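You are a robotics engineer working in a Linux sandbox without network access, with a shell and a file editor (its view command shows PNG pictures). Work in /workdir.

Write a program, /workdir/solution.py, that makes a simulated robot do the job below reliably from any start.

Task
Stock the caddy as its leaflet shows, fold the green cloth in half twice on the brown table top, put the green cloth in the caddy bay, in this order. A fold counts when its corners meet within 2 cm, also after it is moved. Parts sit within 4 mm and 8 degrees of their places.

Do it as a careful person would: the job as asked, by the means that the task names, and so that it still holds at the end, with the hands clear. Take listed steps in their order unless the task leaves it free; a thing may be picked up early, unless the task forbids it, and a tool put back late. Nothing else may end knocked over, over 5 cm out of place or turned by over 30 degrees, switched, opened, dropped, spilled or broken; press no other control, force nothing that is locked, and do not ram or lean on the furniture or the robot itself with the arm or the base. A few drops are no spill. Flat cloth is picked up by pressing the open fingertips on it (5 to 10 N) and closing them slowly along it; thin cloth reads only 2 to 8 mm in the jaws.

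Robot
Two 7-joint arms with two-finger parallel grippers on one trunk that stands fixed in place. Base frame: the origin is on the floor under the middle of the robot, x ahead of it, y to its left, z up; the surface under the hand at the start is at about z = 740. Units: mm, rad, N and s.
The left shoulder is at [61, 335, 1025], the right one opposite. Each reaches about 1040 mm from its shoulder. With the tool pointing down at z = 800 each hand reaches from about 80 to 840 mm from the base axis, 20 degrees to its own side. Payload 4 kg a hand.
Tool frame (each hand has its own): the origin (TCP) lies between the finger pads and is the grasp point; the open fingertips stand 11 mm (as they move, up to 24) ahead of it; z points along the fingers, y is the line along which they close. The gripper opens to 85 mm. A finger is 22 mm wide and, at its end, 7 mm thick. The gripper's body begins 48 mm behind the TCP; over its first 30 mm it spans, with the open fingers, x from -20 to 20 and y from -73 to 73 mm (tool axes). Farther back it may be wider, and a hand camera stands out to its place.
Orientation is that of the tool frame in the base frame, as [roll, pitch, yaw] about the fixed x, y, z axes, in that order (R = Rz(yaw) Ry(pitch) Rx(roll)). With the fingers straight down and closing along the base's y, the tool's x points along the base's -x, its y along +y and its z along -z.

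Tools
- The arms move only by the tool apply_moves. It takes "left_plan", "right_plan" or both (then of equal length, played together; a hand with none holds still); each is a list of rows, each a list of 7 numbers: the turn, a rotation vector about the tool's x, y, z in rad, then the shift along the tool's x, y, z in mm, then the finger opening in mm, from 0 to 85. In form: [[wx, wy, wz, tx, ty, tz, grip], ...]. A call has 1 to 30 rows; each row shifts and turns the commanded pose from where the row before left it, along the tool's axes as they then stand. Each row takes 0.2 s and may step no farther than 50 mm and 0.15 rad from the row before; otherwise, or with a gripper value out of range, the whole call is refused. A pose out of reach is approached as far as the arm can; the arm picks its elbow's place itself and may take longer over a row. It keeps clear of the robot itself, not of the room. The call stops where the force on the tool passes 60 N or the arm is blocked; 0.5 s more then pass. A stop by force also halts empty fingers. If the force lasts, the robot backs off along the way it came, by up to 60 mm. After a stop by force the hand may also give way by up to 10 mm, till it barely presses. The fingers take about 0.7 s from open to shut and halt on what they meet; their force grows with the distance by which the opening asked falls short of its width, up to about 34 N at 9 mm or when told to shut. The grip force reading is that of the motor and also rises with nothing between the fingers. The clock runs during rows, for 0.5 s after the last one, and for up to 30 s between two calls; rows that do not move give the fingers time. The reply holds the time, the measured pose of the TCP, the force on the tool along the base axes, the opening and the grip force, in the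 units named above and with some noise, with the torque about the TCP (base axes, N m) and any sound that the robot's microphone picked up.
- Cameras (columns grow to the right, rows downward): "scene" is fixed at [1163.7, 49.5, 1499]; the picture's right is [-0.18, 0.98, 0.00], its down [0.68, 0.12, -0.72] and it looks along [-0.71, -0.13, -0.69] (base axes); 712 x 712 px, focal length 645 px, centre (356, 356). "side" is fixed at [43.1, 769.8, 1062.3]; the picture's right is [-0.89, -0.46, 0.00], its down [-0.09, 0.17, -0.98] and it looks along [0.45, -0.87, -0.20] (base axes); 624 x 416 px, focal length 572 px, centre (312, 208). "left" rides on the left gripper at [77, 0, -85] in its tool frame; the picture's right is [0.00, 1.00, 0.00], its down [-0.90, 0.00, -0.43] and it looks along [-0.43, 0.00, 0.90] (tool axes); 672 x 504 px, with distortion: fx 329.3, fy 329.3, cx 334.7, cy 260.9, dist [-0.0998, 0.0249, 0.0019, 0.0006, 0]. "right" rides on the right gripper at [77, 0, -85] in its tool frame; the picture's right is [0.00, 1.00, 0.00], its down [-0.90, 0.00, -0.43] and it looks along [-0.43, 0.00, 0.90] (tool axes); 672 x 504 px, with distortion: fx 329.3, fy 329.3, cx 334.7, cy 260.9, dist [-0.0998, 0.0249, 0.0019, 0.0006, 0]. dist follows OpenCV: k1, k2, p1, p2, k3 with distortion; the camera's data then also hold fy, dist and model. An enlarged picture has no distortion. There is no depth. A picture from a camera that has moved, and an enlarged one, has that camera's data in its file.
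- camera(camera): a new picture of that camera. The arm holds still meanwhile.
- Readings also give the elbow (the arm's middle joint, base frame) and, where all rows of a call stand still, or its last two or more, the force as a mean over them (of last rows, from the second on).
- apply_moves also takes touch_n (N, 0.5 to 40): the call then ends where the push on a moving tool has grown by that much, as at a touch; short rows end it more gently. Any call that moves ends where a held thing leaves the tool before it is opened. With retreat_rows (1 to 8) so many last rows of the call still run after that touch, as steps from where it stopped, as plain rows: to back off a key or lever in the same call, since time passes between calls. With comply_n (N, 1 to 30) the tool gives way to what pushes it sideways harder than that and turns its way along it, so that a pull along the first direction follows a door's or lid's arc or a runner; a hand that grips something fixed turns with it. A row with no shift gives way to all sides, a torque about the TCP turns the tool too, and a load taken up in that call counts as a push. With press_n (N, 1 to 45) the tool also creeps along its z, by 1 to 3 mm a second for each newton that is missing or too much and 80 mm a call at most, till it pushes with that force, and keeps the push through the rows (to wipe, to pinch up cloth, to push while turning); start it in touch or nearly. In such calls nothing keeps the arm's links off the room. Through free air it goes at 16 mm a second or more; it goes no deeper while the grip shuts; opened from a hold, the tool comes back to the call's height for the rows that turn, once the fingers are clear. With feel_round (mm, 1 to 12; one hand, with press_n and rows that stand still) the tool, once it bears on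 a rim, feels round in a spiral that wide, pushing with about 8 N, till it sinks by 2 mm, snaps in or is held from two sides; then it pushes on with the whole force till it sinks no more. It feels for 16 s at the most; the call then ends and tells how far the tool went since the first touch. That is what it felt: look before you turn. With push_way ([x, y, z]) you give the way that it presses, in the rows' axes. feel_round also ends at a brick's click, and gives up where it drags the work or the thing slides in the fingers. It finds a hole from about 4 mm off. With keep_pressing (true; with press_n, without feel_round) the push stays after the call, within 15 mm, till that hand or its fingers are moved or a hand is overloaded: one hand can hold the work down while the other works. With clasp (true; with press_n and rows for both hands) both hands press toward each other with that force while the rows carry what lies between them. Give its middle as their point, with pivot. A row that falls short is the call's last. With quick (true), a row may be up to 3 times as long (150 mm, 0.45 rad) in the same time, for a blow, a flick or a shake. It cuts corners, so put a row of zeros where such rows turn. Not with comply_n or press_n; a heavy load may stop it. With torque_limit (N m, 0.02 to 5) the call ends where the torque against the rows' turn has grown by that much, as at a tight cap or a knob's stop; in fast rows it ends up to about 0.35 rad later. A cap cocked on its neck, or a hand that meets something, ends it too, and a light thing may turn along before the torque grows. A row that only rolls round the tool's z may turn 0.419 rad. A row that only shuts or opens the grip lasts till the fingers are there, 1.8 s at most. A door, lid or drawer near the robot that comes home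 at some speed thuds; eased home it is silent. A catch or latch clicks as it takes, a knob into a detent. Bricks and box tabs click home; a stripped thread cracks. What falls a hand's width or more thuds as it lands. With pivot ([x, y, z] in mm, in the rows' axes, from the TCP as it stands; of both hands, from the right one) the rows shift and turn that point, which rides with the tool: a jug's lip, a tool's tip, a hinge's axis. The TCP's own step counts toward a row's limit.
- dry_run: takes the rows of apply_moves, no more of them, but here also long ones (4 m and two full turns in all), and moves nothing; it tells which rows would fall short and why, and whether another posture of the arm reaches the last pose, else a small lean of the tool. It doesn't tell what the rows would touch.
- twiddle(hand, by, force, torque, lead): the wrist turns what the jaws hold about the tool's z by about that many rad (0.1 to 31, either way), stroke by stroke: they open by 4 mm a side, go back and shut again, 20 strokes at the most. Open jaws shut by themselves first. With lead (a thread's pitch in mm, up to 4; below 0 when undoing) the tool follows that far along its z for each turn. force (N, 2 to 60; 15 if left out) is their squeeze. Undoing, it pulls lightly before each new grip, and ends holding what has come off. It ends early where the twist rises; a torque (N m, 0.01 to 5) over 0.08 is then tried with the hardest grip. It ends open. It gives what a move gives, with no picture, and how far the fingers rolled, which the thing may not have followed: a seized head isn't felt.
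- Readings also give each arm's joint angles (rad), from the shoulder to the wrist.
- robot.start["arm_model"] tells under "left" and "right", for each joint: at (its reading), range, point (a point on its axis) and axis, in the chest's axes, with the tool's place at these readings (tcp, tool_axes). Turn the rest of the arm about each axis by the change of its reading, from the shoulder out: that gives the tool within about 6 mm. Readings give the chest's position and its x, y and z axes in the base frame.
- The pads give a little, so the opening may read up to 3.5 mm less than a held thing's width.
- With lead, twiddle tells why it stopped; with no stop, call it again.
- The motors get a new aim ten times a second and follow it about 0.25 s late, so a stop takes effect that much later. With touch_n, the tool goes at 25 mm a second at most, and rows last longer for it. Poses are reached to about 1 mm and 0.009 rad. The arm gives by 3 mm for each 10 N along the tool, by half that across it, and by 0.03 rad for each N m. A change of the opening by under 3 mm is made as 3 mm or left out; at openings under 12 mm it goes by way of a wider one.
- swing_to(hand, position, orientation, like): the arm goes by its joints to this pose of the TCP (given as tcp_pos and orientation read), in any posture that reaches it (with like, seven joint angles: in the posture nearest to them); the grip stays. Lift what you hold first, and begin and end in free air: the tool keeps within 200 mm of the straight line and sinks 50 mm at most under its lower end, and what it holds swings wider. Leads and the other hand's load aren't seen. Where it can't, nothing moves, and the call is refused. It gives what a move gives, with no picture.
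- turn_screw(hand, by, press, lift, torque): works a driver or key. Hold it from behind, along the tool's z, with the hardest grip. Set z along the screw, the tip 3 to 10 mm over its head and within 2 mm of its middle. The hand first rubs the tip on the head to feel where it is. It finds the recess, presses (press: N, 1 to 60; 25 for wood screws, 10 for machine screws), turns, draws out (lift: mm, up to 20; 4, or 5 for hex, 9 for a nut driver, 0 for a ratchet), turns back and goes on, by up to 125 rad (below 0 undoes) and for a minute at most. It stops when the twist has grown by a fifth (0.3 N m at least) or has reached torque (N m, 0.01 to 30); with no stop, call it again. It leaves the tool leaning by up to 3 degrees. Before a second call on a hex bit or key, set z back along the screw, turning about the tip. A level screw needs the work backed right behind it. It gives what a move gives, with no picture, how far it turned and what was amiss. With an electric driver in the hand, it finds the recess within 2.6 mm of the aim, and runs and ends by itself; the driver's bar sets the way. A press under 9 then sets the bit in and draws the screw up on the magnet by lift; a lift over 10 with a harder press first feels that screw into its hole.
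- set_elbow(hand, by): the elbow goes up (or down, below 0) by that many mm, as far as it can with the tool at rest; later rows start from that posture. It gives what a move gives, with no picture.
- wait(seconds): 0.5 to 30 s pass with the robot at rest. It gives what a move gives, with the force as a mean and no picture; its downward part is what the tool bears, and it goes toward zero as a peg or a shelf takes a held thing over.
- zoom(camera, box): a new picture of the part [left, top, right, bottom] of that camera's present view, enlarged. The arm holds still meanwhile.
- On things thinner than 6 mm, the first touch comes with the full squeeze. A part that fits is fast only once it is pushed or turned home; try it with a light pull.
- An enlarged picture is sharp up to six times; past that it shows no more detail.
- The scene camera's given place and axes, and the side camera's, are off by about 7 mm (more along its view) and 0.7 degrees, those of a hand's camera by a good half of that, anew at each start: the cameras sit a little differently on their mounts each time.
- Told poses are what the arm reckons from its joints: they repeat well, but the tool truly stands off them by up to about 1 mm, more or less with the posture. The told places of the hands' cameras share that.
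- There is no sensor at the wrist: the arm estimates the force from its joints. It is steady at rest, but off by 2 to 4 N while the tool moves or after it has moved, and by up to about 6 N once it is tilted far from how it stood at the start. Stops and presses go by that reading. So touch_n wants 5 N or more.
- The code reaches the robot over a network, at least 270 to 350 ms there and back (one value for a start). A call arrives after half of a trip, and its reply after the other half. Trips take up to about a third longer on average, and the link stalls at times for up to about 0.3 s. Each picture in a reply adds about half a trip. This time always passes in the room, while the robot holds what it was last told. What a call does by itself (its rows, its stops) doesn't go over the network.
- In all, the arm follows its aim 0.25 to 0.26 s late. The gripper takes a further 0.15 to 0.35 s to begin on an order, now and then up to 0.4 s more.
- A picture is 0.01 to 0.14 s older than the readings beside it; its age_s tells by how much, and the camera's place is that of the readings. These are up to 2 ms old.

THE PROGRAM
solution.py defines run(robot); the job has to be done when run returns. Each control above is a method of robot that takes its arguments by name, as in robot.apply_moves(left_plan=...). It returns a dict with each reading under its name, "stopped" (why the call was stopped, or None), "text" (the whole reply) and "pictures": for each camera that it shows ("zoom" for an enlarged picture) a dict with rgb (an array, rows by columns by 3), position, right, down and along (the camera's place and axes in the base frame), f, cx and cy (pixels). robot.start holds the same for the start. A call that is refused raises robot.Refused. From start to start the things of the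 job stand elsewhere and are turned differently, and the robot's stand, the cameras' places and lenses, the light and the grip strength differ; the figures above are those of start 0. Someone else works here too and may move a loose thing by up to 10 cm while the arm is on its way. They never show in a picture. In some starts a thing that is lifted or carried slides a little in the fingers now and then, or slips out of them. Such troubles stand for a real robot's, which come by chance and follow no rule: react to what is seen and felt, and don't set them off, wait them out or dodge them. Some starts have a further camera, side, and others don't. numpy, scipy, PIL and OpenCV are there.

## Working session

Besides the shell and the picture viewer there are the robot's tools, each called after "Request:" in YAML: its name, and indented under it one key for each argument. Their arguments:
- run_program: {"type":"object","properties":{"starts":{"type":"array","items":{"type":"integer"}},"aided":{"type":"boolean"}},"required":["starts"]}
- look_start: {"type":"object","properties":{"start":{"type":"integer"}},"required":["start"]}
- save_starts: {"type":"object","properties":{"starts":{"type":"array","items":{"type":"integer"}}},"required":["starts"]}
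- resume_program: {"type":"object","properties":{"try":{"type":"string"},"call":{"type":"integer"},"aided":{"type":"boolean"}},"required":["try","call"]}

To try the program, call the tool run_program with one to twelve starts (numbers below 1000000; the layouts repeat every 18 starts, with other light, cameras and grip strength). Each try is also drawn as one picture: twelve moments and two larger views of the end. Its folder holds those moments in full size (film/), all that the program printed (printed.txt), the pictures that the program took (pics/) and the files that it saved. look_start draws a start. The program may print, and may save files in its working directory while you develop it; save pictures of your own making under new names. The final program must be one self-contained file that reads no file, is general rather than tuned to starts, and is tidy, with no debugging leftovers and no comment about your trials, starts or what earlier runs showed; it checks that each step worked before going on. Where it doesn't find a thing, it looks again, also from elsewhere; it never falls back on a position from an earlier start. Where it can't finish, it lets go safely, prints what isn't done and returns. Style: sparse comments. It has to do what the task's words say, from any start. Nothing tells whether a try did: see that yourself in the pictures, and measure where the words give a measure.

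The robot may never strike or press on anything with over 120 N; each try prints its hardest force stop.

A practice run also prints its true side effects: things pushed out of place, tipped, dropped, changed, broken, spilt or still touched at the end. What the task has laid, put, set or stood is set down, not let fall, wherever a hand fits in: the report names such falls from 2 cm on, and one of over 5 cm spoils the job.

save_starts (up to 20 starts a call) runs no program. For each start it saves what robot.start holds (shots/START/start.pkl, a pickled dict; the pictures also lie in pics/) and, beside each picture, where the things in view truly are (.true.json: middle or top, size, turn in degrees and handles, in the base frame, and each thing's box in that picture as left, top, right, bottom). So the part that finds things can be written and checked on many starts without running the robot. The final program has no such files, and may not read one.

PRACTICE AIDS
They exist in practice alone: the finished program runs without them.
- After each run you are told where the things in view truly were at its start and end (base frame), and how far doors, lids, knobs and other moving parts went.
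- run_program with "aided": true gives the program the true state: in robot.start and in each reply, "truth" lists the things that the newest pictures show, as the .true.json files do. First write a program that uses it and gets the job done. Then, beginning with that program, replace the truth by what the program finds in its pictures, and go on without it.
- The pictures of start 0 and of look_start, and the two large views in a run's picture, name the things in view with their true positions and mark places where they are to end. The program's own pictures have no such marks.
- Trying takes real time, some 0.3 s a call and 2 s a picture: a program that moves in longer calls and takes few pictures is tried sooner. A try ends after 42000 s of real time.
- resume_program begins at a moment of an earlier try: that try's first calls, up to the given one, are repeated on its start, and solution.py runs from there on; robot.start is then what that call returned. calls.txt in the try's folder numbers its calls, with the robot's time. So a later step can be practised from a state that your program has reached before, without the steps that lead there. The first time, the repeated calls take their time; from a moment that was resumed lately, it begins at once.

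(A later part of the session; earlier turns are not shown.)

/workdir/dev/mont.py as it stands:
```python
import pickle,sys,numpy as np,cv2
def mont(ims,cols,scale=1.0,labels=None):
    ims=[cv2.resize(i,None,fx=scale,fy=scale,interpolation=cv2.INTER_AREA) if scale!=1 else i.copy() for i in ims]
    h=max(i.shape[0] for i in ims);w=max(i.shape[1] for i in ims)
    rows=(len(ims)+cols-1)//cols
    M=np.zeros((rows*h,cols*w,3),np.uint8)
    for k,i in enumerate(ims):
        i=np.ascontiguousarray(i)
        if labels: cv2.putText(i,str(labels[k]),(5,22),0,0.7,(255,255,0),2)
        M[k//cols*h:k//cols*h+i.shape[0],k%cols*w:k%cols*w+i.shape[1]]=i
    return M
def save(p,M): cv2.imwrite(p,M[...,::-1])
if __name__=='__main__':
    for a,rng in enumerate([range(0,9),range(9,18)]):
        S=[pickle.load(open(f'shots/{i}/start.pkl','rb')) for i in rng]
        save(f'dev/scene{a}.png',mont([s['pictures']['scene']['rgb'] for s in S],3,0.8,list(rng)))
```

```bash
cd /workdir; cat dev/e5.py; cat dev/tab.py; python3 dev/tab.py; cat dev/pm.py dev/pm2.py
```

```text
def gaps(b,tag):
    C=b.corners(); t=b.truth['green cloth']
    print(tag,C.astype(int).tolist(),np.array([np.linalg.norm(C[i]-C[j]) for i,j in [(0,1),(3,2),(0,3),(1,2),(0,2),(1,3)]]).round().astype(int),t['top_z'],t['lies_open'],'t',b.r['time_s'],'wall',round(time.time()-T0))
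def pinch(b,hands,g0,F=7,way=None,comp=1):
    b.raw(**{h+'_plan':[[0,0,0,0,0,0,g0]]*3 for h in hands},press_n=F); z=[b.p(h)[2] for h in hands]
    G=list(np.linspace(g0,12,int((g0-12)/6)+2))+[0]
    plans={}
    for h in hands:
        s=0 if way is None else float(b.R(h)[:,1]@way)
        plans[h+'_plan']=[[0,0,0,0,s*(a-c)/2,comp*(ahead(a)-ahead(c))-0.01,float(c)] for a,c in zip(G,G[1:])]+[[0]*7]*3
    b.raw(**plans,press_n=F); print('z0',z,end='') if 0 else None; b.show('pinch',hands)
xy=lambda p,z: np.array([p[0],p[1],z])
def lay(end,d,L,z0,tilt,drag=0):
    t=tilt*np.array([-d[1],d[0]]); e=xy(end,z0)
    return [dict(p=e-d*(L+drag+20)+[0,0,L+18]),dict(p=e-d*(L+drag-10)+[0,0,L-8]),dict(p=e-d*(L+0.45*drag-40)+[0,0,L-45]),dict(p=e-d*(0.45*L+0.1*drag)+[0,0,0.38*L],tilt=t/2),dict(p=e+[0,0,3],tilt=t)]
VAR={376:(70,0,0,50,30,1,0),534:(70,25,0,50,30,1,20),453:(70,40,0,70,70,0,0),440:(85,25,0,70,70,0,20),450:(70,0,1,50,30,1,0),498:(70,0,2,70,70,0,15)}
def run(robot):
    global T0; T0=time.time()
    b=Bot(robot)
    g1,off,two,g2,inset,asym,off2=VAR[round(b.p('left')[0])]; print('VAR',g1,off,two,g2,inset,asym,off2)
    g0=45
    C=b.corners(); bay=b.truth['caddy bay']; cad=b.truth['blue caddy']; edge=b.truth['brown table top']['top'][0]-340
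    Mr,Ml=(C[0]+C[1])/2,(C[3]+C[2])/2
    u=(Ml-Mr)/np.linalg.norm(Ml-Mr); a=np.arctan2(u[1],u[0])-np.pi/2; n=np.array([u[1],-u[0],0])
    P={'left':Ml-35*u,'right':Mr+35*u}
    H=list(P)
    roll(b,'left',1.5*np.pi); roll(b,'right',0.5*np.pi if b.r['right_joint angles'][6]<0 else -1.5*np.pi)
    swing(b,'left',xy(P['left'],1000),a+1.5*np.pi); swing(b,'right',xy(P['right']-[0,80,0],1000),a+.5*np.pi)
    b.go(**{h:[dict(p=xy(P[h],800),g=g0),dict(z=766)] for h in P})
    pinch(b,H,g0)
    Z=764
    b.go(**{h:dict(p=xy(P[h],Z+160)) for h in P},step=25)
    M=(Ml+Mr)/2; M2=np.array([edge+125,M[1],0]); X=np.array([1.,0,0]); Y=np.array([0,1.,0]); w=np.linalg.norm(P['left']-P['right'])/2
    b.go(**{h:[dict(d,yaw=b.yaw[h]-a) for d in lay(M2-70*X+s*w*Y,-X,130,Z,0.25,80)] for h,s in (('left',1),('right',-1))},step=20)
    b.go(**{h:dict(g=25) for h in P})
    b.go(**{h:[dict(d=-12*X+[0,0,35]),dict(d=[0,0,100],tilt=(0,0))] for h in P},step=35)
    gaps(b,'fold1')
    C=b.corners(); u=C[2]+C[3]-C[0]-C[1]; u/=np.linalg.norm(u); n=np.array([u[1],-u[0],0]); M=C.mean(0)-72*n; a=np.arctan2(u[1],u[0])-np.pi/2
    L=182-g1/2
    end=M-(L-40)*u
    if not two:
        G=M+off*n
        b.go(right=dict(p=[450,-250,980],yaw=np.pi),left=dict(p=xy(G,900),g=g1,yaw=a+np.pi))
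        b.cam('left')
        b.go(left=dict(p=xy(G,746+ahead(g1))))
        pinch(b,['left'],g1,7)
        b.cam('left')
        b.go(left=dict(p=xy(G,Z+L+40)),step=25); gaps(b,'lifted')
        b.zoomat('scene',M+[0,0,100],150)
        b.go(left=lay(end+off*n,-u,L+10,Z+2,0.25,130),step=20); b.show('laid',['left'])
        b.go(left=dict(g=30))
        b.go(left=[dict(d=-12*u+[0,0,35]),dict(d=[0,0,100],tilt=(0,0)),dict(p=[400,480,1000])],step=35)
    else:
        sep=50 if two==1 else 42
        G={'left':M+(sep+5)*n,'right':M-(sep-5)*n}; lean={'left':0.38*u[:2],'right':-0.26*u[:2]}; sg={'left':1,'right':-1}
        b.go(left=dict(p=xy(G['left']+[0,150,0],900),g=g1,yaw=a+np.pi,tilt=lean['left']),right=dict(p=xy(G['right']-[0,100,0],900),g=g1,yaw=a+2*np.pi))
        b.cam('left')
        b.go(**{h:[dict(p=xy(G[h]+sg[h]*10*n,820),tilt=lean[h]),dict(p=xy(G[h],749+ahead(g1)))] for h in G}); qs(b)
        pinch(b,H,g1,7)
        b.cam('left')
        G={h:b.p(h) for h in G}
        b.go(**{h:dict(p=xy(G[h],Z+L+40)) for h in G},step=25); gaps(b,'lifted'); qs(b)
        b.zoomat('scene',M+[0,0,100],150)
        b.go(**{h:[dict(d,tilt=lean[h]+d.get('tilt',0)) for d in lay(end+G[h]-M,-u,L,Z+4,0.2,70)] for h in G},step=20); b.show('laid'); qs(b)
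        b.go(**{h:dict(g=30) for h in G})
        b.go(**{h:[dict(d=-12*u+[0,0,35]+sg[h]*10*n),dict(d=[0,0,100]+sg[h]*20*n)] for h in G},step=35)
        b.go(left=dict(p=[400,480,1000],tilt=(0,0)))
    b.go(right=dict(p=xy(end+60*u,900),tilt=(0,0),g=g2,yaw=np.pi+a))
    pic=b.cam('right'); gaps(b,'fold2')
    Q=green_pts(pic,end+60*u); su=Q@u[:2]; sn=Q@n[:2]; mid=np.median(sn)+off2; e=np.percentile(su[abs(sn-mid)<15],0.5)
    print('crease',e-end@u,'len',np.percentile(su,99.5)-e,'wid',np.ptp(sn))
    G=u*(e+inset-g2/2)+n*mid
    b.go(right=[dict(p=xy(G,800)),dict(p=xy(G,750+ahead(g2)))])
    pinch(b,['right'],g2,7,u*asym)
    b.cam('right'); gaps(b,'regrasp')
    L=182-inset+5
    p=b.p('right'); d=np.array(bay['top'])-cad['centre']; d[2]=0; d/=np.linalg.norm(d)
    b.go(right=[dict(p=xy(p+0.3*L*u,Z+0.6*L)),dict(p=xy(p+0.7*L*u,Z+L+70))],step=25); gaps(b,'lifted')
    b.zoomat('scene',b.p('right')-[0,0,100],150)
    end=xy(bay['top'],0)+d*(L-72)+off2*np.array([-d[1],d[0],0]); yaw=np.arctan2(d[1],d[0])%np.pi; yaw=(yaw+np.pi/2)%np.pi-np.pi/2+(1.5*np.pi if d[0]>0 else 0.5*np.pi)
    b.go(right=dict(p=xy(end-d*(L+10),Z+L+70),yaw=yaw),step=30,turn=0.1)
    b.go(right=[dict(p=xy(end-d*(L+30),Z+L+15))]+lay(end,d,L,Z+12,0.0,15)[1:],step=20); b.show('laid',['right'])
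    b.go(right=dict(g=30))
    b.go(right=[dict(d=[0,0,35]),dict(p=xy(bay['top'],950))],step=35)
    b.cam('right'); gaps(b,'bay'); print(bay['top'])
import json,glob,pickle,numpy as np
for i in range(18):
    T={}
    for f in sorted(glob.glob(f'shots/{i}/pics/*.true.json')):
        for t in json.load(open(f))['things']: T[t['name']]=t
    s=pickle.load(open(f'shots/{i}/start.pkl','rb'))
    print(i,list(s['pictures']),s['left_tcp_pos'],s['right_tcp_pos'],s['chest position'],s['left_orientation'],s['right_orientation'])
    for n in ['blue caddy','filler tub','roller sleeve','stain bottle']:
        t=T.get(n); print('    ',n,t and (t['centre'],t['size'],t['yaw']),end='')
    print()
    t=T['green cloth'];c=np.array(t['own_corners']);print('    cloth',t['own_corners'],np.linalg.norm(c-np.roll(c,1,0),axis=1).round())
    print('    ',T['brown table top']['top'],T['brown table top']['yaw'],T['caddy bay']['top'],[ (n,T[n].get('centre')) for n in T if 'mailer' not in n and n not in ['blue caddy','filler tub','roller sleeve','stain bottle','green cloth','brown table top','caddy bay']])
0 ['scene', 'right', 'left', 'side'] [440.1, 132.9, 1047.4] [520.9, -349.9, 1010.4] [0.0, 0.2, 1024.8] [-3.141, 0.0, 3.142] [3.142, 0.002, -3.141]
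     blue caddy ([570.0, -308.0, 773.0], [200.0, 325.0, 67.0], -90.0)     filler tub ([717.0, -26.0, 761.0], [49.0, 49.0, 42.0], 116.0)     roller sleeve ([703.0, -115.0, 778.0], [35.0, 33.0, 76.0], -26.0)     stain bottle ([401.0, -156.0, 773.0], [29.0, 29.0, 66.0], 150.0)
    cloth [[386.0, -67.0, 741.0], [691.0, -67.0, 741.0], [699.0, 298.0, 741.0], [394.0, 298.0, 741.0]] [365. 305. 365. 305.]
     [680.0, 225.0, 740.0] -90.0 [605.0, -308.0, 746.0] []
1 ['scene', 'right', 'left', 'side'] [513.4, 178.3, 1006.1] [435.7, -146.8, 1084.2] [-0.2, -0.1, 1024.7] [3.141, 0.0, -3.142] [-3.141, 0.0, 3.14]
     blue caddy ([617.0, -214.0, 773.0], [200.0, 325.0, 67.0], -86.0)     filler tub ([536.0, -36.0, 761.0], [49.0, 49.0, 42.0], -29.0)     roller sleeve ([692.0, -16.0, 778.0], [35.0, 33.0, 76.0], 94.0)     stain bottle ([608.0, -17.0, 773.0], [29.0, 29.0, 66.0], 150.0)
    cloth [[555.0, 15.0, 741.0], [810.0, 69.0, 741.0], [796.0, 417.0, 742.0], [495.0, 374.0, 741.0]] [364. 261. 348. 304.]
     [780.0, 325.0, 740.0] -90.0 [652.0, -211.0, 746.0] []
2 ['scene', 'right', 'left', 'side'] [451.7, 83.9, 1089.0] [506.3, -384.5, 1058.3] [0.2, -0.0, 1025.0] [-3.14, 0.0, 3.141] [-3.142, 0.001, -3.142]
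     blue caddy ([559.0, -338.0, 773.0], [200.0, 325.0, 67.0], 87.0)     filler tub ([486.0, -115.0, 761.0], [49.0, 49.0, 42.0], -24.0)     roller sleeve ([725.0, -141.0, 778.0], [35.0, 33.0, 76.0], 81.0)     stain bottle ([561.0, -146.0, 773.0], [29.0, 29.0, 66.0], -150.0)
    cloth [[332.0, -22.0, 741.0], [630.0, -87.0, 741.0], [716.0, 267.0, 741.0], [418.0, 332.0, 741.0]] [364. 305. 364. 305.]
     [680.0, 225.0, 740.0] -90.0 [524.0, -336.0, 746.0] []
3 ['scene', 'right', 'left', 'side'] [518.2, 166.7, 1015.7] [576.1, -394.7, 998.7] [0.0, 0.1, 1024.8] [-3.14, 0.002, -3.136] [-3.141, 0.0, -3.141]
     blue caddy ([586.0, -272.0, 773.0], [200.0, 325.0, 67.0], 98.0)     filler tub ([480.0, -79.0, 761.0], [49.0, 49.0, 42.0], -69.0)     roller sleeve ([788.0, -63.0, 778.0], [35.0, 33.0, 76.0], -115.0)     stain bottle ([580.0, -102.0, 773.0], [29.0, 29.0, 66.0], 115.0)
    cloth [[400.0, -44.0, 741.0], [705.0, -30.0, 741.0], [697.0, 334.0, 741.0], [393.0, 321.0, 741.0]] [365. 305. 364. 304.]
     [730.0, 275.0, 740.0] -90.0 [551.0, -276.0, 746.0] []
4 ['scene', 'right', 'left', 'side'] [450.7, 90.9, 1085.2] [453.5, -433.4, 1060.1] [-0.0, -0.1, 1024.8] [3.14, 0.0, -3.141] [-3.14, 0.002, -3.14]
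     blue caddy ([513.0, -364.0, 773.0], [200.0, 325.0, 67.0], -91.0)     filler tub ([706.0, -125.0, 761.0], [49.0, 49.0, 42.0], 80.0)     roller sleeve ([653.0, -205.0, 778.0], [35.0, 33.0, 76.0], -27.0)     stain bottle ([496.0, -170.0, 773.0], [29.0, 29.0, 66.0], 81.0)
    cloth [[415.0, -83.0, 741.0], [719.0, -98.0, 741.0], [746.0, 266.0, 741.0], [441.0, 281.0, 741.0]] [365. 304. 365. 305.]
     [680.0, 175.0, 740.0] -90.0 [548.0, -364.0, 746.0] []
5 ['scene', 'right', 'left', 'side'] [506.7, 197.1, 997.4] [485.0, -245.1, 1073.8] [0.0, -0.0, 1024.8] [3.141, 0.004, -3.141] [-3.141, 0.0, -3.142]
     blue caddy ([610.0, -221.0, 773.0], [200.0, 325.0, 67.0], -94.0)     filler tub ([632.0, -48.0, 761.0], [49.0, 49.0, 42.0], -83.0)     roller sleeve ([514.0, -35.0, 778.0], [35.0, 33.0, 76.0], -174.0)     stain bottle ([711.0, -20.0, 773.0], [29.0, 29.0, 66.0], -94.0)
    cloth [[412.0, 51.0, 741.0], [717.0, 53.0, 741.0], [723.0, 418.0, 741.0], [418.0, 415.0, 741.0]] [364. 305. 365. 305.]
     [730.0, 325.0, 740.0] -90.0 [645.0, -223.0, 746.0] [('leaflet', [905.0, 70.0, 873.0])]
6 ['scene', 'right', 'left', 'side'] [375.8, 17.7, 991.0] [500.3, -379.3, 989.4] [0.1, 0.1, 1024.8] [-3.141, 0.0, 3.14] [-3.14, 0.002, -3.141]
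     blue caddy ([521.0, -358.0, 773.0], [200.0, 325.0, 67.0], -84.0)     filler tub ([379.0, -185.0, 761.0], [49.0, 49.0, 42.0], -3.0)     roller sleeve ([668.0, -193.0, 778.0], [35.0, 33.0, 76.0], 33.0)     stain bottle ([540.0, -196.0, 773.0], [29.0, 29.0, 66.0], -97.0)
    cloth [[371.0, -101.0, 741.0], [676.0, -91.0, 741.0], [672.0, 273.0, 741.0], [368.0, 263.0, 741.0]] [364. 305. 364. 304.]
     [680.0, 175.0, 740.0] -90.0 [556.0, -354.0, 746.0] []
7 ['scene', 'right', 'left', 'side'] [497.6, 218.4, 982.2] [496.2, -221.1, 1035.0] [-0.1, -0.0, 1024.9] [-3.142, 0.002, -3.14] [3.14, 0.0, -3.14]
     blue caddy ([538.0, -224.0, 773.0], [200.0, 325.0, 67.0], -89.0)     filler tub ([614.0, -35.0, 761.0], [49.0, 49.0, 42.0], -85.0)     roller sleeve ([734.0, -25.0, 778.0], [35.0, 33.0, 76.0], 23.0)     stain bottle ([514.0, -86.0, 773.0], [29.0, 29.0, 66.0], -84.0)
    cloth [[389.0, 3.0, 741.0], [694.0, 13.0, 741.0], [690.0, 377.0, 741.0], [386.0, 368.0, 741.0]] [365. 305. 364. 304.]
     [680.0, 325.0, 740.0] -90.0 [573.0, -223.0, 746.0] [('leaflet', [873.0, 107.0, 873.0])]
8 ['scene', 'right', 'left', 'side'] [450.5, 91.1, 1072.9] [508.1, -367.2, 1019.1] [-0.1, 0.1, 1024.8] [-3.141, -0.002, -3.14] [3.142, -0.001, -3.141]
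     blue caddy ([556.0, -333.0, 773.0], [200.0, 325.0, 67.0], -90.0)     filler tub ([455.0, -171.0, 761.0], [49.0, 49.0, 42.0], -71.0)     roller sleeve ([569.0, -161.0, 778.0], [35.0, 33.0, 76.0], -18.0)     stain bottle ([690.0, -115.0, 773.0], [29.0, 29.0, 66.0], -45.0)
    cloth [[397.0, -77.0, 741.0], [700.0, -40.0, 741.0], [664.0, 323.0, 741.0], [361.0, 286.0, 741.0]] [365. 305. 365. 305.]
     [680.0, 225.0, 740.0] -90.0 [591.0, -334.0, 746.0] []
9 ['scene', 'right', 'left', 'side'] [456.5, 55.9, 982.8] [441.3, -317.7, 1054.5] [-0.1, -0.2, 1024.8] [3.141, 0.0, -3.14] [-3.141, 0.0, 3.142]
     blue caddy ([604.0, -321.0, 773.0], [200.0, 325.0, 67.0], -92.0)     filler tub ([782.0, -122.0, 761.0], [49.0, 49.0, 42.0], 38.0)     roller sleeve ([479.0, -118.0, 778.0], [35.0, 33.0, 76.0], 3.0)     stain bottle ([594.0, -117.0, 773.0], [29.0, 29.0, 66.0], 131.0)
    cloth [[485.0, -100.0, 741.0], [780.0, -24.0, 741.0], [697.0, 331.0, 741.0], [402.0, 255.0, 741.0]] [365. 305. 365. 305.]
     [730.0, 225.0, 740.0] -90.0 [639.0, -322.0, 746.0] []
10 ['scene', 'right', 'left', 'side'] [453.2, 77.1, 1070.7] [464.0, -283.8, 1057.1] [-0.1, -0.0, 1024.9] [-3.141, 0.0, 3.142] [-3.142, 0.0, 3.141]
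     blue caddy ([553.0, -318.0, 773.0], [200.0, 325.0, 67.0], -89.0)     filler tub ([372.0, -129.0, 761.0], [49.0, 49.0, 42.0], 5.0)     roller sleeve ([582.0, -113.0, 778.0], [35.0, 33.0, 76.0], -75.0)     stain bottle ([433.0, -138.0, 773.0], [29.0, 29.0, 66.0], -106.0)
    cloth [[371.0, -24.0, 741.0], [676.0, -41.0, 741.0], [705.0, 323.0, 741.0], [400.0, 340.0, 741.0]] [365. 305. 365. 305.]
     [680.0, 225.0, 740.0] -90.0 [588.0, -318.0, 746.0] []
11 ['scene', 'right', 'left', 'side'] [375.8, -6.0, 1084.5] [541.3, -418.6, 1010.5] [0.2, -0.1, 1024.8] [3.138, 0.005, -3.139] [3.142, 0.0, 3.141]
     blue caddy ([550.0, -361.0, 773.0], [200.0, 325.0, 67.0], -89.0)     filler tub ([467.0, -205.0, 761.0], [49.0, 49.0, 42.0], -88.0)     roller sleeve ([606.0, -198.0, 778.0], [35.0, 33.0, 76.0], -101.0)     stain bottle ([400.0, -214.0, 773.0], [29.0, 29.0, 66.0], 140.0)
    cloth [[424.0, -119.0, 741.0], [724.0, -66.0, 741.0], [670.0, 294.0, 741.0], [369.0, 242.0, 741.0]] [365. 305. 364. 305.]
     [680.0, 175.0, 740.0] -90.0 [585.0, -360.0, 746.0] []
12 ['scene', 'right', 'left', 'side'] [534.2, 100.2, 1018.5] [536.8, -324.7, 1001.1] [-0.1, 0.0, 1024.8] [3.14, 0.0, -3.14] [-3.142, 0.0, 3.141]
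     blue caddy ([587.0, -319.0, 773.0], [200.0, 325.0, 67.0], -94.0)     filler tub ([425.0, -130.0, 761.0], [49.0, 49.0, 42.0], 13.0)     roller sleeve ([685.0, -116.0, 778.0], [35.0, 33.0, 76.0], 152.0)     stain bottle ([605.0, -159.0, 773.0], [29.0, 29.0, 66.0], -123.0)
    cloth [[426.0, -71.0, 741.0], [722.0, 0.0, 741.0], [646.0, 356.0, 741.0], [349.0, 286.0, 741.0]] [365. 304. 364. 305.]
     [680.0, 225.0, 740.0] -90.0 [622.0, -321.0, 746.0] [('leaflet', [903.0, -122.0, 873.0])]
13 ['scene', 'right', 'left', 'side'] [375.4, 28.8, 1031.5] [508.6, -367.0, 996.1] [0.0, 0.1, 1024.9] [-3.142, 0.0, -3.14] [3.142, 0.002, 3.141]
     blue caddy ([600.0, -366.0, 773.0], [200.0, 325.0, 67.0], -93.0)     filler tub ([566.0, -213.0, 761.0], [49.0, 49.0, 42.0], -97.0)     roller sleeve ([642.0, -174.0, 778.0], [35.0, 33.0, 76.0], 138.0)     stain bottle ([476.0, -199.0, 773.0], [29.0, 29.0, 66.0], 135.0)
    cloth [[454.0, -102.0, 741.0], [756.0, -57.0, 741.0], [711.0, 305.0, 741.0], [409.0, 260.0, 741.0]] [365. 305. 365. 305.]
     [730.0, 175.0, 740.0] -90.0 [635.0, -368.0, 746.0] []
14 ['scene', 'right', 'left', 'side'] [512.3, 180.8, 1011.8] [481.8, -315.9, 999.8] [0.0, 0.1, 1024.9] [-3.142, 0.0, -3.142] [-3.141, 0.0, -3.141]
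     blue caddy ([668.0, -265.0, 773.0], [200.0, 325.0, 67.0], -90.0)     filler tub ([498.0, -110.0, 761.0], [49.0, 49.0, 42.0], -163.0)     roller sleeve ([829.0, -106.0, 778.0], [35.0, 33.0, 76.0], -6.0)     stain bottle ([622.0, -122.0, 773.0], [29.0, 29.0, 66.0], 12.0)
    cloth [[465.0, 0.0, 741.0], [769.0, 27.0, 741.0], [745.0, 391.0, 741.0], [441.0, 364.0, 741.0]] [365. 305. 365. 305.]
     [780.0, 275.0, 740.0] -90.0 [703.0, -266.0, 746.0] []
15 ['scene', 'right', 'left', 'side'] [431.6, 159.1, 1090.5] [458.5, -291.9, 1031.7] [-0.0, -0.0, 1024.8] [-3.14, 0.0, -3.138] [3.141, -0.001, 3.141]
     blue caddy ([571.0, -253.0, 773.0], [200.0, 325.0, 67.0], 90.0)     filler tub ([468.0, -81.0, 761.0], [49.0, 49.0, 42.0], -104.0)     roller sleeve ([541.0, -69.0, 778.0], [35.0, 33.0, 76.0], 39.0)     stain bottle ([703.0, -9.0, 774.0], [29.0, 29.0, 66.0], -43.0)
    cloth [[430.0, -8.0, 741.0], [734.0, -10.0, 741.0], [745.0, 354.0, 741.0], [442.0, 357.0, 741.0]] [365. 304. 364. 303.]
     [680.0, 275.0, 740.0] -90.0 [536.0, -253.0, 746.0] []
16 ['scene', 'right', 'left', 'side'] [453.3, 82.3, 1039.1] [438.9, -320.1, 1063.2] [0.1, 0.2, 1024.7] [-3.141, 0.0, -3.138] [-3.141, 0.0, -3.141]
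     blue caddy ([568.0, -298.0, 773.0], [200.0, 325.0, 67.0], -94.0)     filler tub ([510.0, -130.0, 761.0], [49.0, 49.0, 42.0], 78.0)     roller sleeve ([750.0, -70.0, 778.0], [35.0, 33.0, 76.0], -169.0)     stain bottle ([730.0, -134.0, 773.0], [29.0, 29.0, 66.0], -177.0)
    cloth [[452.0, -43.0, 741.0], [754.0, -1.0, 741.0], [712.0, 361.0, 741.0], [411.0, 318.0, 741.0]] [363. 305. 364. 304.]
     [730.0, 225.0, 740.0] -90.0 [603.0, -301.0, 746.0] []
17 ['scene', 'right', 'left', 'side'] [376.0, 10.0, 1021.6] [477.5, -417.0, 1036.9] [0.0, -0.1, 1025.0] [3.141, 0.0, -3.138] [-3.14, 0.002, -3.14]
     blue caddy ([545.0, -367.0, 773.0], [200.0, 325.0, 67.0], -89.0)     filler tub ([631.0, -197.0, 761.0], [49.0, 49.0, 42.0], 122.0)     roller sleeve ([479.0, -162.0, 778.0], [35.0, 33.0, 76.0], -133.0)     stain bottle ([405.0, -229.0, 773.0], [29.0, 29.0, 66.0], -40.0)
    cloth [[380.0, -107.0, 741.0], [684.0, -132.0, 741.0], [722.0, 231.0, 741.0], [418.0, 255.0, 741.0]] [364. 305. 365. 305.]
     [680.0, 175.0, 740.0] -90.0 [580.0, -367.0, 746.0] []
import sys,glob,os
sys.path.insert(0,os.path.dirname(__file__))
from mont import *
# pm.py run cols scale [pattern or indices]
run=sorted(glob.glob(f'runs/{sys.argv[1]}*'))[-1]
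cols=int(sys.argv[2]); sc=float(sys.argv[3])
F=[f for f in sorted(glob.glob(run+'/pics/*.png')) if '/000_' not in f]
if len(sys.argv)>4:
    sel=sys.argv[4]
    if ':' in sel: a,b=sel.split(':'); F=F[int(a) if a else None:int(b) if b else None]
    else: F=[f for f in F if any(s in os.path.basename(f) for s in sel.split(','))]
print(run,len(F))
save('dev/a.png',mont([cv2.imread(f)[...,::-1] for f in F],cols,sc,[os.path.basename(f)[:-4] for f in F]))
import sys,glob,os
sys.path.insert(0,os.path.dirname(__file__))
from mont import *
# pm2.py runprefix scale idx,idx,... [starts]: one row per run
idx=[int(x) for x in sys.argv[3].split(',')]
runs=sorted(glob.glob(f'runs/{sys.argv[1]}*'))
if len(sys.argv)>4: runs=[r for r in runs if r.split('start')[1] in sys.argv[4].split(',')]
I=[];L=[]
for run in runs:
    F=[f for f in sorted(glob.glob(run+'/pics/*.png')) if '/000_' not in f]
    for i in idx:
        if -len(F)<=i<len(F):
            im=cv2.imread(F[i])[...,::-1]; im=cv2.resize(im,None,fx=504/im.shape[0],fy=504/im.shape[0],interpolation=cv2.INTER_AREA)[:,:672]
            if im.shape[1]>560: k=(im.shape[1]-560)//2; im=im[:,k:k+560]
            I.append(im); L.append(run.split('start')[1]+':'+os.path.basename(F[i])[:5])
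        else: I.append(np.zeros((10,10,3),np.uint8)); L.append('')
save('dev/a.png',mont(I,len(idx),float(sys.argv[2]),L))
```

View /workdir/start0/pics/000_scene.png

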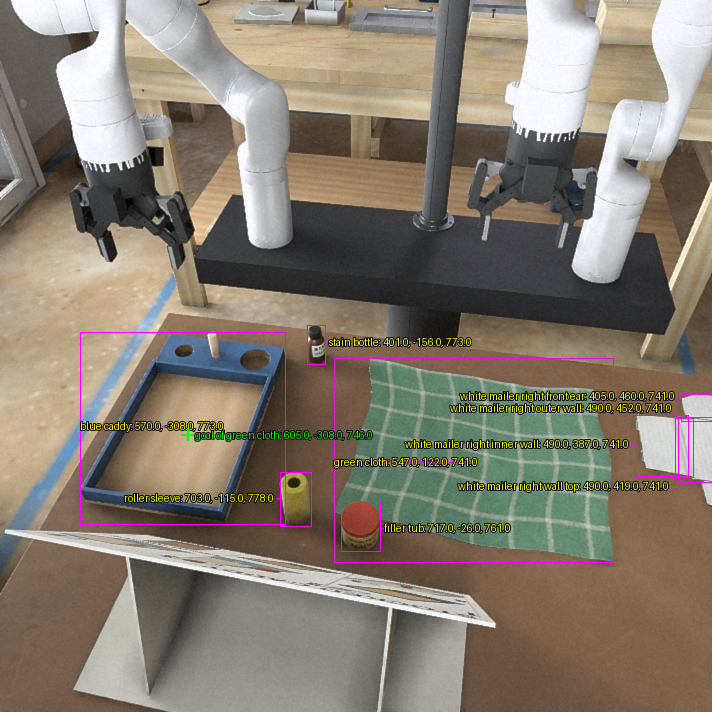

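```bash
cd /workdir; cat start0/pics/000_right.json | head -50; cat shots/0/pics/000_right.true.json | python3 -m json.tool | head -220 | tr -d ' \n'; ls runs; ls runs/008_start0 runs/008_start0/*
```

```text
{"position": [444.0, -349.3, 1095.3], "right": [-0.0004, 1.0, -0.0013], "down": [0.902, 0.0009, 0.4317], "along": [0.4317, -0.0009, -0.902], "f": 329.3, "cx": 334.7, "cy": 260.9, "fy": 329.3, "dist": [-0.0998, 0.0249, 0.0019, 0.0006, 0], "model": "radial", "age_s": 0.02}{"time_s":0.0,"things":[{"name":"bluecaddy","centre":[570.0,-308.0,773.0],"size":[200.0,325.0,67.0],"yaw":-90.0,"tilt":0,"foot_top_z":[740.0,807.0],"box":[262,59,493,356]},{"name":"fillertub","centre":[717.0,-26.0,761.0],"size":[49.0,49.0,42.0],"yaw":116.0,"tilt":0,"foot_top_z":[740.0,782.0],"box":[552,312,608,361]},{"name":"rollersleeve","centre":[703.0,-115.0,778.0],"size":[35.0,33.0,76.0],"yaw":-26.0,"tilt":0,"foot_top_z":[740.0,816.0],"box":[498,308,556,370]},{"name":"stainbottle","centre":[401.0,-156.0,773.0],"size":[29.0,29.0,66.0],"yaw":150.0,"tilt":0,"foot_top_z":[740.0,806.0],"box":[518,31,594,79]},{"name":"greencloth","centre":[547.0,122.0,741.0],"corners":[[394.0,298.0,741.0],[386.0,-67.0,741.0],[691.0,-67.0,741.0],[699.0,298.0,741.0]],"top_z":743.0,"own_corners":[[386.0,-67.0,741.0],[691.0,-67.0,741.0],[699.0,298.0,741.0],[394.0,298.0,741.0]],"lies_open":1.0,"box":[540,41,691,320]},{"name":"browntabletop","top":[680.0,225.0,740.0],"size":[1330.0,680.0],"yaw":-90.0},{"name":"caddybay","top":[605.0,-308.0,746.0],"size":[188.0,243.0],"yaw":-90.0},{"name":"whitemailerrightinnerwall","centre":[490.0,387.0,741.0],"handles":[[490.0,366.0,741.0]],"moves":"turns","axis":[-1.0,0.0,0.0],"pivot":[490.0,416.0,741.0],"now":0.0,"shut_open":[90.0,0.0]},002_start16
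003_start6
004_start10
004_start12
004_start6
005_start6
006_start10
006_start12
006_start6
007_start0
007_start10
007_start12
007_start6
007_start7
007_start8
008_start0
008_start10
008_start12
008_start6
008_start7
008_start8
runs/008_start0/calls.txt
runs/008_start0/film.png
runs/008_start0/log.txt
runs/008_start0/printed.txt
runs/008_start0/solution.py

runs/008_start0:
calls.txt
film
film.png
log.txt
pics
printed.txt
solution.py

runs/008_start0/film:
00_0s.png
01_10s.png
02_19s.png
03_40s.png
04_48s.png
05_56s.png
06_67s.png
07_73s.png
08_78s.png
09_98s.png
10_104s.png
11_106s.png

runs/008_start0/pics:
000_left.json
000_left.png
000_right.json
000_right.png
000_scene.json
000_scene.png
000_side.json
000_side.png
018_left.json
018_left.png
023_left.json
023_left.png
025_zoom.json
025_zoom.png
032_right.json
032_right.png
038_right.json
038_right.png
040_zoom.json
040_zoom.png
047_right.json
047_right.png
```

```bash
cd /workdir; for r in runs/007* runs/008*; do echo == $r; grep -E "^(VAR|fold|lifted|regrasp|bay|pinch)" $r/log.txt | cut -c1-170 | sed 's/ wall.*//' ; done | head -150
```

```text
== runs/007_start0
VAR 60 7 60 40 1
pinch [np.float64(762.9), np.float64(763.6)] left t 32.9 [546.5 261.2 765.3] F [-0.4, -1.5, 6.9] w 1.9 34.1
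pinch [np.float64(762.9), np.float64(763.6)] right t 32.9 [540.9 -31.4 766.1] F [0.7, -1.2, 6.5] w 2.7 6.1
fold1 [[548, -73, 741], [550, -62, 742], [554, 300, 744], [554, 293, 743]] [ 11   7 366 362 373 355] 757.0 0.54 t 43.6
pinch [np.float64(760.7)] right t 55.7 [481.3 118.2 766.6] F [0.4, -1.1, 7.5] w 8.7 30.8
lifted [[469, 7, 741], [516, 70, 741], [549, 107, 741], [528, 201, 743]] [ 79  96 203  50 128 132] 922.0 0.2 t 58.4
fold2 [[445, 25, 741], [518, 86, 741], [563, 138, 741], [494, 202, 743]] [ 95  94 184  69 163 118] 776.0 0.29 t 66.7
pinch [np.float64(761.7)] right t 74.1 [480.   17.9 768.1] F [3.1, -3.7, 7.0] w 8.0 29.7
regrasp [[445, 27, 741], [518, 86, 741], [564, 139, 741], [494, 202, 743]] [ 94  94 182  70 163 118] 776.0 0.27 t 74.1
lifted [[450, 31, 741], [539, 88, 789], [544, 130, 799], [478, 157, 741]] [116  92 129  43 148 104] 967.0 0.15 t 77.4
bay [[496, -264, 754], [574, -251, 747], [526, -271, 747], [492, -272, 747]] [79 34 11 52 32 85] 804.0 0.2 t 90.7
== runs/007_start10
VAR 70 10 60 60 1
pinch [np.float64(762.6), np.float64(762.9)] left t 31.6 [551.6 295.  765.1] F [0.2, 1.3, 6.9] w 2.0 27.1
pinch [np.float64(762.6), np.float64(762.9)] right t 31.6 [527.4   4.  765.5] F [0.7, 1.6, 6.3] w 2.8 4.5
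fold1 [[551, -38, 741], [552, -28, 742], [552, 336, 743], [552, 328, 743]] [ 10   8 366 364 374 356] 757.0 0.54 t 41.7
pinch [np.float64(757.7)] right t 58.7 [482.  151.5 765.8] F [1.2, 0.0, 9.2] w 5.2 5.5
lifted [[530, 111, 741], [532, 128, 745], [543, 183, 741], [542, 175, 741]] [18  8 65 56 73 48] 922.0 0.12 t 61.5
fold2 [[543, 144, 741], [537, 168, 743], [542, 184, 743], [538, 181, 742]] [25  5 37 17 40 13] 775.0 0.27 t 69.5
pinch [np.float64(761.8)] right t 77.2 [482.   64.3 767.6] F [2.1, -3.1, 6.4] w 7.6 24.3
regrasp [[538, 159, 741], [530, 181, 743], [534, 200, 741], [532, 196, 741]] [23  4 37 20 41 15] 781.0 0.22 t 77.2
lifted [[539, 169, 759], [539, 152, 782], [534, 187, 798], [519, 181, 794]] [29 17 42 39 43 37] 963.0 0.09 t 80.5
bay [[490, -256, 747], [483, -261, 749], [475, -270, 760], [479, -295, 758]] [ 9 25 42 16 24 35] 787.0 0.26 t 93.4
== runs/007_start12
VAR 85 9 50 30 0
pinch [np.float64(762.5), np.float64(763.0)] left t 30.4 [506.5 286.4 765.1] F [-1.1, -2.6, 6.7] w 2.4 7.1
pinch [np.float64(762.5), np.float64(763.0)] right t 30.4 [567.1   0.8 765.5] F [-1.0, 0.2, 7.7] w 2.8 4.9
fold1 [[550, -37, 741], [551, -31, 743], [546, 333, 741], [496, 303, 753]] [  6  60 344 364 370 339] 763.0 0.52 t 41.0
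pinch [np.float64(752.2)] right t 59.1 [465.1 138.3 766.2] F [0.1, 1.8, 9.3] w 4.8 11.3
lifted [[539, 102, 761], [538, 100, 770], [526, 204, 741], [500, 176, 741]] [  9  38  86 109 105  90] 923.0 0.13 t 61.8
fold2 [[537, 144, 741], [504, 100, 741], [523, 197, 741], [498, 182, 741]] [55 29 54 99 55 82] 779.0 0.27 t 70.1
pinch [np.float64(764.5)] right t 84.0 [474.5  11.1 768.9] F [-2.0, 3.7, 7.2] w 6.0 15.6
regrasp [[548, 128, 741], [512, 84, 741], [537, 175, 741], [510, 166, 742]] [57 28 54 94 48 82] 779.0 0.26 t 84.0
lifted [[540, 84, 844], [529, 95, 867], [546, 186, 826], [539, 141, 820]] [ 28  46  62 101 104  67] 996.0 0.09 t 87.6
bay [[578, -228, 747], [631, -268, 747], [538, -222, 750], [540, -244, 747]] [ 66  22  41 104  41  94] 790.0 0.26 t 100.8
== runs/007_start6
VAR 70 7 50 30 1
pinch [np.float64(762.8), np.float64(762.9)] left t 27.4 [522.5 232.  765.4] F [-1.1, -1.5, 7.1] w 1.9 39.7
pinch [np.float64(762.8), np.float64(762.9)] right t 27.4 [523.2 -60.  765. ] F [0.7, 0.6, 6.7] w 2.8 6.5
fold1 [[550, -102, 741], [551, -91, 742], [551, 272, 743], [552, 264, 743]] [ 11   8 366 363 374 355] 757.0 0.54 t 38.5
pinch [np.float64(757.3)] right t 56.5 [480.2  87.5 765.7] F [1.1, -1.0, 6.8] w 3.7 13.8
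lifted [[557, 52, 742], [553, 51, 761], [545, 135, 755], [548, 125, 760]] [19 12 76 85 85 74] 926.0 0.09 t 59.3
fold2 [[560, 113, 741], [557, 87, 741], [574, 106, 745], [568, 99, 744]] [26  9 16 26 16 17] 780.0 0.27 t 68.2
pinch [np.float64(766.1)] right t 76.4 [490.2 -25.7 767.1] F [1.2, -3.0, 7.5] w 4.3 39.9
regrasp [[560, 115, 741], [558, 88, 741], [573, 107, 746], [568, 100, 745]] [27  9 17 25 16 16] 780.0 0.25 t 76.4
lifted [[556, 67, 807], [539, 74, 812], [570, 136, 843], [569, 123, 839]] [19 14 66 76 79 63] 994.0 0.08 t 80.0
bay [[455, -290, 747], [466, -310, 747], [465, -272, 749], [469, -278, 748]] [23  7 18 38 21 32] 787.0 0.25 t 92.6
== runs/007_start7
VAR 70 5 70 70 0
pinch [np.float64(763.2), np.float64(762.9)] left t 32.5 [539.6 337.2 765.6] F [0.0, -0.6, 6.3] w 2.4 3.0
pinch [np.float64(763.2), np.float64(762.9)] right t 32.5 [542.5  43.8 765.2] F [-1.7, -0.4, 7.3] w 2.8 7.4
fold1 [[552, 4, 741], [553, 14, 742], [550, 377, 741], [552, 369, 741]] [ 10   8 365 363 373 355] 757.0 0.54 t 42.6
pinch [np.float64(757.9)] right t 58.7 [481.1 193.1 766. ] F [-1.7, 0.0, 5.0] w 3.6 7.7
lifted [[567, 161, 745], [549, 153, 760], [547, 239, 754], [555, 222, 759]] [25 19 64 86 81 69] 924.0 0.1 t 61.6
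fold2 [[580, 215, 741], [565, 195, 741], [567, 215, 745], [565, 207, 744]] [25  8 17 20 14 12] 783.0 0.27 t 70.5
pinch [np.float64(758.7)] right t 78.5 [484.5  76.7 767.4] F [0.1, 0.6, 6.9] w 7.6 26.2
regrasp [[573, 203, 741], [561, 183, 741], [557, 200, 745], [558, 193, 744]] [23  7 18 18 17 11] 782.0 0.23 t 78.5
lifted [[570, 142, 793], [556, 150, 809], [555, 163, 805], [560, 162, 810]] [23  7 28 14 28 13] 960.0 0.08 t 82.1
bay [[461, -140, 747], [480, -152, 747], [469, -155, 751], [474, -155, 750]] [22  5 20 12 17  7] 784.0 0.25 t 94.3
== runs/007_start8
VAR 85 7 40 22 1
pinch [np.float64(762.3), np.float64(763.3)] left t 27.7 [517.1 269.2 764.9] F [-1.6, -0.9, 7.0] w 2.0 32.5
pinch [np.float64(762.3), np.float64(763.3)] right t 27.7 [546.4 -22.2 765.7] F [-0.9, 1.1, 6.3] w 2.9 4.4
fold1 [[550, -66, 741], [551, -55, 742], [552, 308, 745], [554, 300, 743]] [ 11   8 366 363 374 355] 757.0 0.54 t 38.0
pinch [np.float64(752.9)] right t 51.3 [481.4 125.7 766.3] F [-0.7, 1.1, 7.0] w 5.6 25.3
lifted [[528, 65, 741], [535, 79, 755], [539, 135, 742], [541, 122, 742]] [21 13 58 58 71 45] 927.0 0.1 t 54.2
fold2 [[546, 116, 741], [532, 120, 746], [538, 161, 744], [537, 156, 746]] [15  5 41 41 46 36] 772.0 0.27 t 62.8
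pinch [np.float64(766.8)] right t 70.1 [471.1  -3.  769.5] F [0.1, -3.4, 7.0] w 6.8 13.3
regrasp [[547, 115, 741], [533, 125, 746], [538, 165, 741], [537, 160, 741]] [18  5 46 41 51 36] 774.0 0.26 t 70.1
lifted [[538, 93, 784], [536, 96, 810], [548, 130, 807], [543, 120, 802]] [26 12 33 36 45 26] 985.0 0.08 t 74.0
bay [[535, -261, 747], [532, -271, 749], [493, -266, 749], [495, -272, 748]] [11  6 41 39 42 37] 777.0 0.26 t 88.4
== runs/008_start0
VAR 85 25 0 70 70 0 20
pinch left t 32.7 [547.8 263.8 765.4] F [0.5, 0.7, 6.2] w 1.9 34.1
pinch right t 32.7 [540.1 -30.3 765.9] F [0.2, -0.5, 7.1] w 2.7 4.9
fold1 [[535, -73, 741], [536, -63, 742], [537, 300, 745], [537, 293, 743]] [ 10   7 366 363 373 356] 757.0 0.53 t 44.5
pinch left t 56.5 [489.9 114.9 765.7] F [-1.3, 0.6, 8.6] w 5.3 23.5
lifted [[558, 116, 765], [552, 111, 787], [537, 135, 768], [531, 127, 771]] [23 10 30 34 28 31] 947.0 0.08 t 59.5
fold2 [[566, 165, 741], [555, 139, 741], [543, 169, 746], [533, 165, 743]] [28 11 33 33 24 34] 772.0 0.29 t 76.2
pinch right t 89.5 [491.2  17.  767.5] F [1.8, -3.2, 7.6] w 7.2 11.1
regrasp [[567, 150, 741], [557, 124, 741], [550, 134, 751], [536, 143, 744]] [28 18 32 16 25 28] 780.0 0.23 t 89.5
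lifted [[577, 103, 790], [561, 97, 802], [543, 112, 801], [538, 101, 794]] [21 14 39 23 37 25] 958.0 0.08 t 92.8
bay [[516, -216, 767], [543, -218, 748], [524, -243, 752], [517, -253, 750]] [33 12 41 32 32 44] 774.0 0.27 t 105.7
== runs/008_start10
VAR 70 40 0 70 70 0 0
pinch left t 32.9 [551.  295.3 765.1] F [-1.4, 2.2, 8.4] w 3.6 2.9
pinch right t 32.9 [527.8   4.  765.3] F [-0.2, 0.3, 6.3] w 2.8 3.2
fold1 [[536, -39, 741], [537, -27, 743], [537, 335, 743], [539, 327, 743]] [ 12   8 366 362 374 354] 757.0 0.54 t 44.0
pinch left t 60.5 [507.  150.5 765.9] F [0.3, 2.9, 7.0] w 4.4 5.9
lifted [[578, 154, 762], [555, 134, 778], [541, 149, 771], [532, 142, 777]] [34 13 50 22 38 24] 951.0 0.1 t 63.6
fold2 [[577, 210, 741], [551, 186, 741], [534, 204, 745], [527, 195, 744]] [35 11 52 25 44 26] 786.0 0.24 t 81.2
pinch right t 90.1 [493.2  58.9 769.5] F [1.3, -3.4, 7.0] w 8.0 22.8
regrasp [[573, 201, 741], [549, 176, 741], [531, 188, 746], [523, 183, 744]] [35 10 53 22 44 27] 776.0 0.21 t 90.1
lifted [[555, 172, 756], [520, 137, 764], [529, 158, 786], [518, 150, 789]] [50 14 54 32 42 28] 952.0 0.1 t 93.2
bay [[485, -262, 747], [513, -294, 747], [512, -280, 753], [519, -299, 751]] [43 20 50 15 33  9] 783.0 0.23 t 106.2
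== runs/008_start12
VAR 70 25 0 50 30 1 20
pinch left t 30.2 [505.3 287.5 764.9] F [-1.1, -0.8, 7.2] w 2.0 42.9
pinch right t 30.2 [567.4  -0.2 765.5] F [0.1, -0.2, 7.1] w 2.8 7.3
fold1 [[535, -46, 741], [536, -36, 742], [537, 328, 744], [538, 320, 743]] [ 10   8 366 364 374 356] 757.0 0.54 t 41.5
pinch left t 57.0 [491.1 142.5 765.7] F [-0.8, 1.0, 8.2] w 4.8 8.9
lifted [[587, 127, 805], [579, 111, 806], [538, 183, 781], [543, 167, 784]] [18 17 63 87 78 70] 951.0 0.12 t 59.9
fold2 [[581, 156, 742], [574, 143, 741], [542, 188, 743], [543, 179, 744]] [15  9 44 55 50 48] 776.0 0.28 t 78.1
pinch right t 85.6 [489.4  52.3 768.3] F [-0.3, 0.0, 6.8] w 6.0 17.7
regrasp [[579, 162, 742], [573, 148, 741], [540, 189, 743], [541, 180, 743]] [15  9 42 53 47 45] 781.0 0.27 t 85.6
lifted [[585, 155, 848], [552, 144, 820], [546, 188, 831], [544, 183, 836]] [45  7 51 46 54 43] 996.0 0.09 t 89.2
bay [[617, -227, 771], [579, -243, 748], [578, -249, 762], [586, -252, 758]] [47  9 42 15 46 15] 778.0 0.28 t 101.7
== runs/008_start6
VAR 70 0 0 50 30 1 0
pinch left t 32.0 [522.3 232.3 765.5] F [-1.5, -0.8, 7.2] w 2.5 7.7
pinch right t 32.0 [524.  -60.4 765.2] F [-0.5, -1.3, 7.0] w 2.5 10.9
fold1 [[535, -103, 741], [536, -92, 742], [537, 271, 745], [538, 263, 743]] [ 11   8 366 363 374 355] 756.0 0.53 t 43.3
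pinch left t 61.0 [465.8  82.8 766.2] F [-1.5, -3.7, 6.8] w 3.7 11.6
lifted [[518, 74, 752], [517, 67, 775], [522, 115, 755], [528, 98, 760]] [24 19 27 52 41 36] 949.0 0.09 t 64.1
fold2 [[537, 140, 742], [538, 117, 741], [534, 149, 745], [536, 144, 744]] [23  5  5 32 10 27] 772.0 0.29 t 81.5
pinch right t 88.4 [467.4  -3.8 768.9] F [0.9, -1.0, 7.2] w 7.1 30.5
regrasp [[538, 144, 742], [540, 120, 741], [536, 152, 745], [538, 147, 745]] [24  5  4 32  9 27] 780.0 0.26 t 88.4
lifted [[524, 82, 799], [504, 86, 804], [543, 109, 811], [533, 102, 805]] [21 14 23 46 35 33] 986.0 0.08 t 92.7
bay [[491, -299, 748], [505, -314, 747], [487, -292, 752], [488, -298, 750]] [21  6  4 29  9 24] 777.0 0.28 t 106.1
== runs/008_start7
VAR 70 0 2 70 70 0 15
pinch left t 31.7 [539.1 337.6 765.8] F [-0.7, 0.4, 7.2] w 2.4 6.0
pinch right t 31.7 [542.9  44.1 765.4] F [-2.4, -0.1, 7.7] w 3.2 3.9
fold1 [[536, 3, 741], [537, 13, 742], [536, 376, 745], [537, 369, 743]] [ 10   7 366 363 373 356] 757.0 0.54 t 42.8
pinch left t 66.3 [511.7 189.8 767.8] F [0.6, 0.0, 7.1] w 4.0 7.0
pinch right t 66.3 [429.8 191.  766.6] F [0.9, 2.5, 8.1] w 4.0 5.9
lifted [[521, 188, 755], [524, 186, 771], [534, 213, 770], [518, 208, 759]] [16 20 21 29 32 26] 949.0 0.08 t 69.5
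fold2 [[509, 325, 741], [504, 289, 741], [527, 329, 741], [508, 327, 742]] [36 19  2 46 18 38] 846.0 0.19 t 84.7
pinch right t 102.0 [462.6 279.6 771. ] F [-0.7, -1.7, 7.0] w 2.4 8.2
regrasp [[510, 325, 741], [497, 294, 740], [527, 334, 741], [509, 330, 742]] [34 18  5 50 19 38] 806.0 0.18 t 102.0
lifted [[511, 327, 741], [497, 295, 741], [527, 336, 741], [510, 332, 742]] [35 17  5 51 18 39] 810.0 0.19 t 104.0
bay [[453, -126, 771], [524, -183, 747], [483, -82, 747], [476, -100, 750]] [ 94  20  41 109  58  96] 812.0 0.25 t 118.8
== runs/008_start8
VAR 70 0 1 50 30 1 0
pinch left t 27.5 [516.9 268.6 764.9] F [-0.5, -1.0, 7.3] w 4.0 5.5
pinch right t 27.5 [546.1 -22.6 765.8] F [-1.6, 1.0, 7.7] w 2.9 3.7
fold1 [[536, -61, 741], [537, -53, 742], [538, 310, 741], [523, 300, 741]] [  8  18 361 363 371 353] 756.0 0.54 t 39.0
pinch left t 62.6 [517.4 123.5 767.5] F [0.5, 0.2, 6.5] w 4.3 6.0
pinch right t 62.6 [417.4 123.2 767.8] F [-0.9, 0.5, 7.7] w 4.3 6.7
lifted [[533, 105, 758], [542, 103, 782], [542, 128, 771], [537, 126, 778]] [26  9 29 27 28 24] 951.0 0.08 t 65.7
fold2 [[540, 175, 741], [545, 153, 741], [552, 170, 747], [542, 162, 745]] [23 13 14 19 14 10] 766.0 0.29 t 87.1
pinch right t 94.2 [470.8  22.4 769.2] F [-0.8, -2.5, 6.9] w 7.2 29.3
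regrasp [[537, 181, 741], [543, 159, 741], [550, 175, 747], [539, 168, 744]] [23 13 13 18 16 10] 776.0 0.26 t 94.2
lifted [[532, 127, 792], [518, 128, 797], [555, 160, 821], [529, 146, 806]] [15 33 24 54 50 23] 984.0 0.08 t 97.9
bay [[521, -274, 748], [532, -282, 747], [540, -248, 749], [532, -273, 751]] [14 26 11 35 32 10] 778.0 0.29 t 111.0
```

```bash
cd /workdir; ls runs/003_start6/pics runs/004_start6/pics runs/004_start10/pics | grep png | tr '\n' ' '; cat runs/003_start6/log.txt 2>/dev/null | head -30 | cut -c1-200; python3 dev/pm2.py 008 0.9 0,2,3 6,8
```

```text
000_left.png 000_right.png 000_scene.png 000_side.png 006_zoom.png 010_zoom.png 011_left.png 012_right.png 014_zoom.png 015_left.png 016_right.png 019_zoom.png 020_left.png 021_right.png 025_zoom.png 026_left.png 027_right.png 000_left.png 000_right.png 000_scene.png 000_side.png 007_zoom.png 008_left.png 011_zoom.png 015_zoom.png 016_left.png 017_right.png 024_right.png 026_zoom.png 027_zoom.png 030_zoom.png 033_zoom.png 034_right.png 000_left.png 000_right.png 000_scene.png 000_side.png 007_zoom.png 008_left.png 011_zoom.png 014_zoom.png 016_left.png 017_right.png 023_right.png 026_zoom.png 027_zoom.png 029_zoom.png 033_zoom.png 034_right.png 
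```

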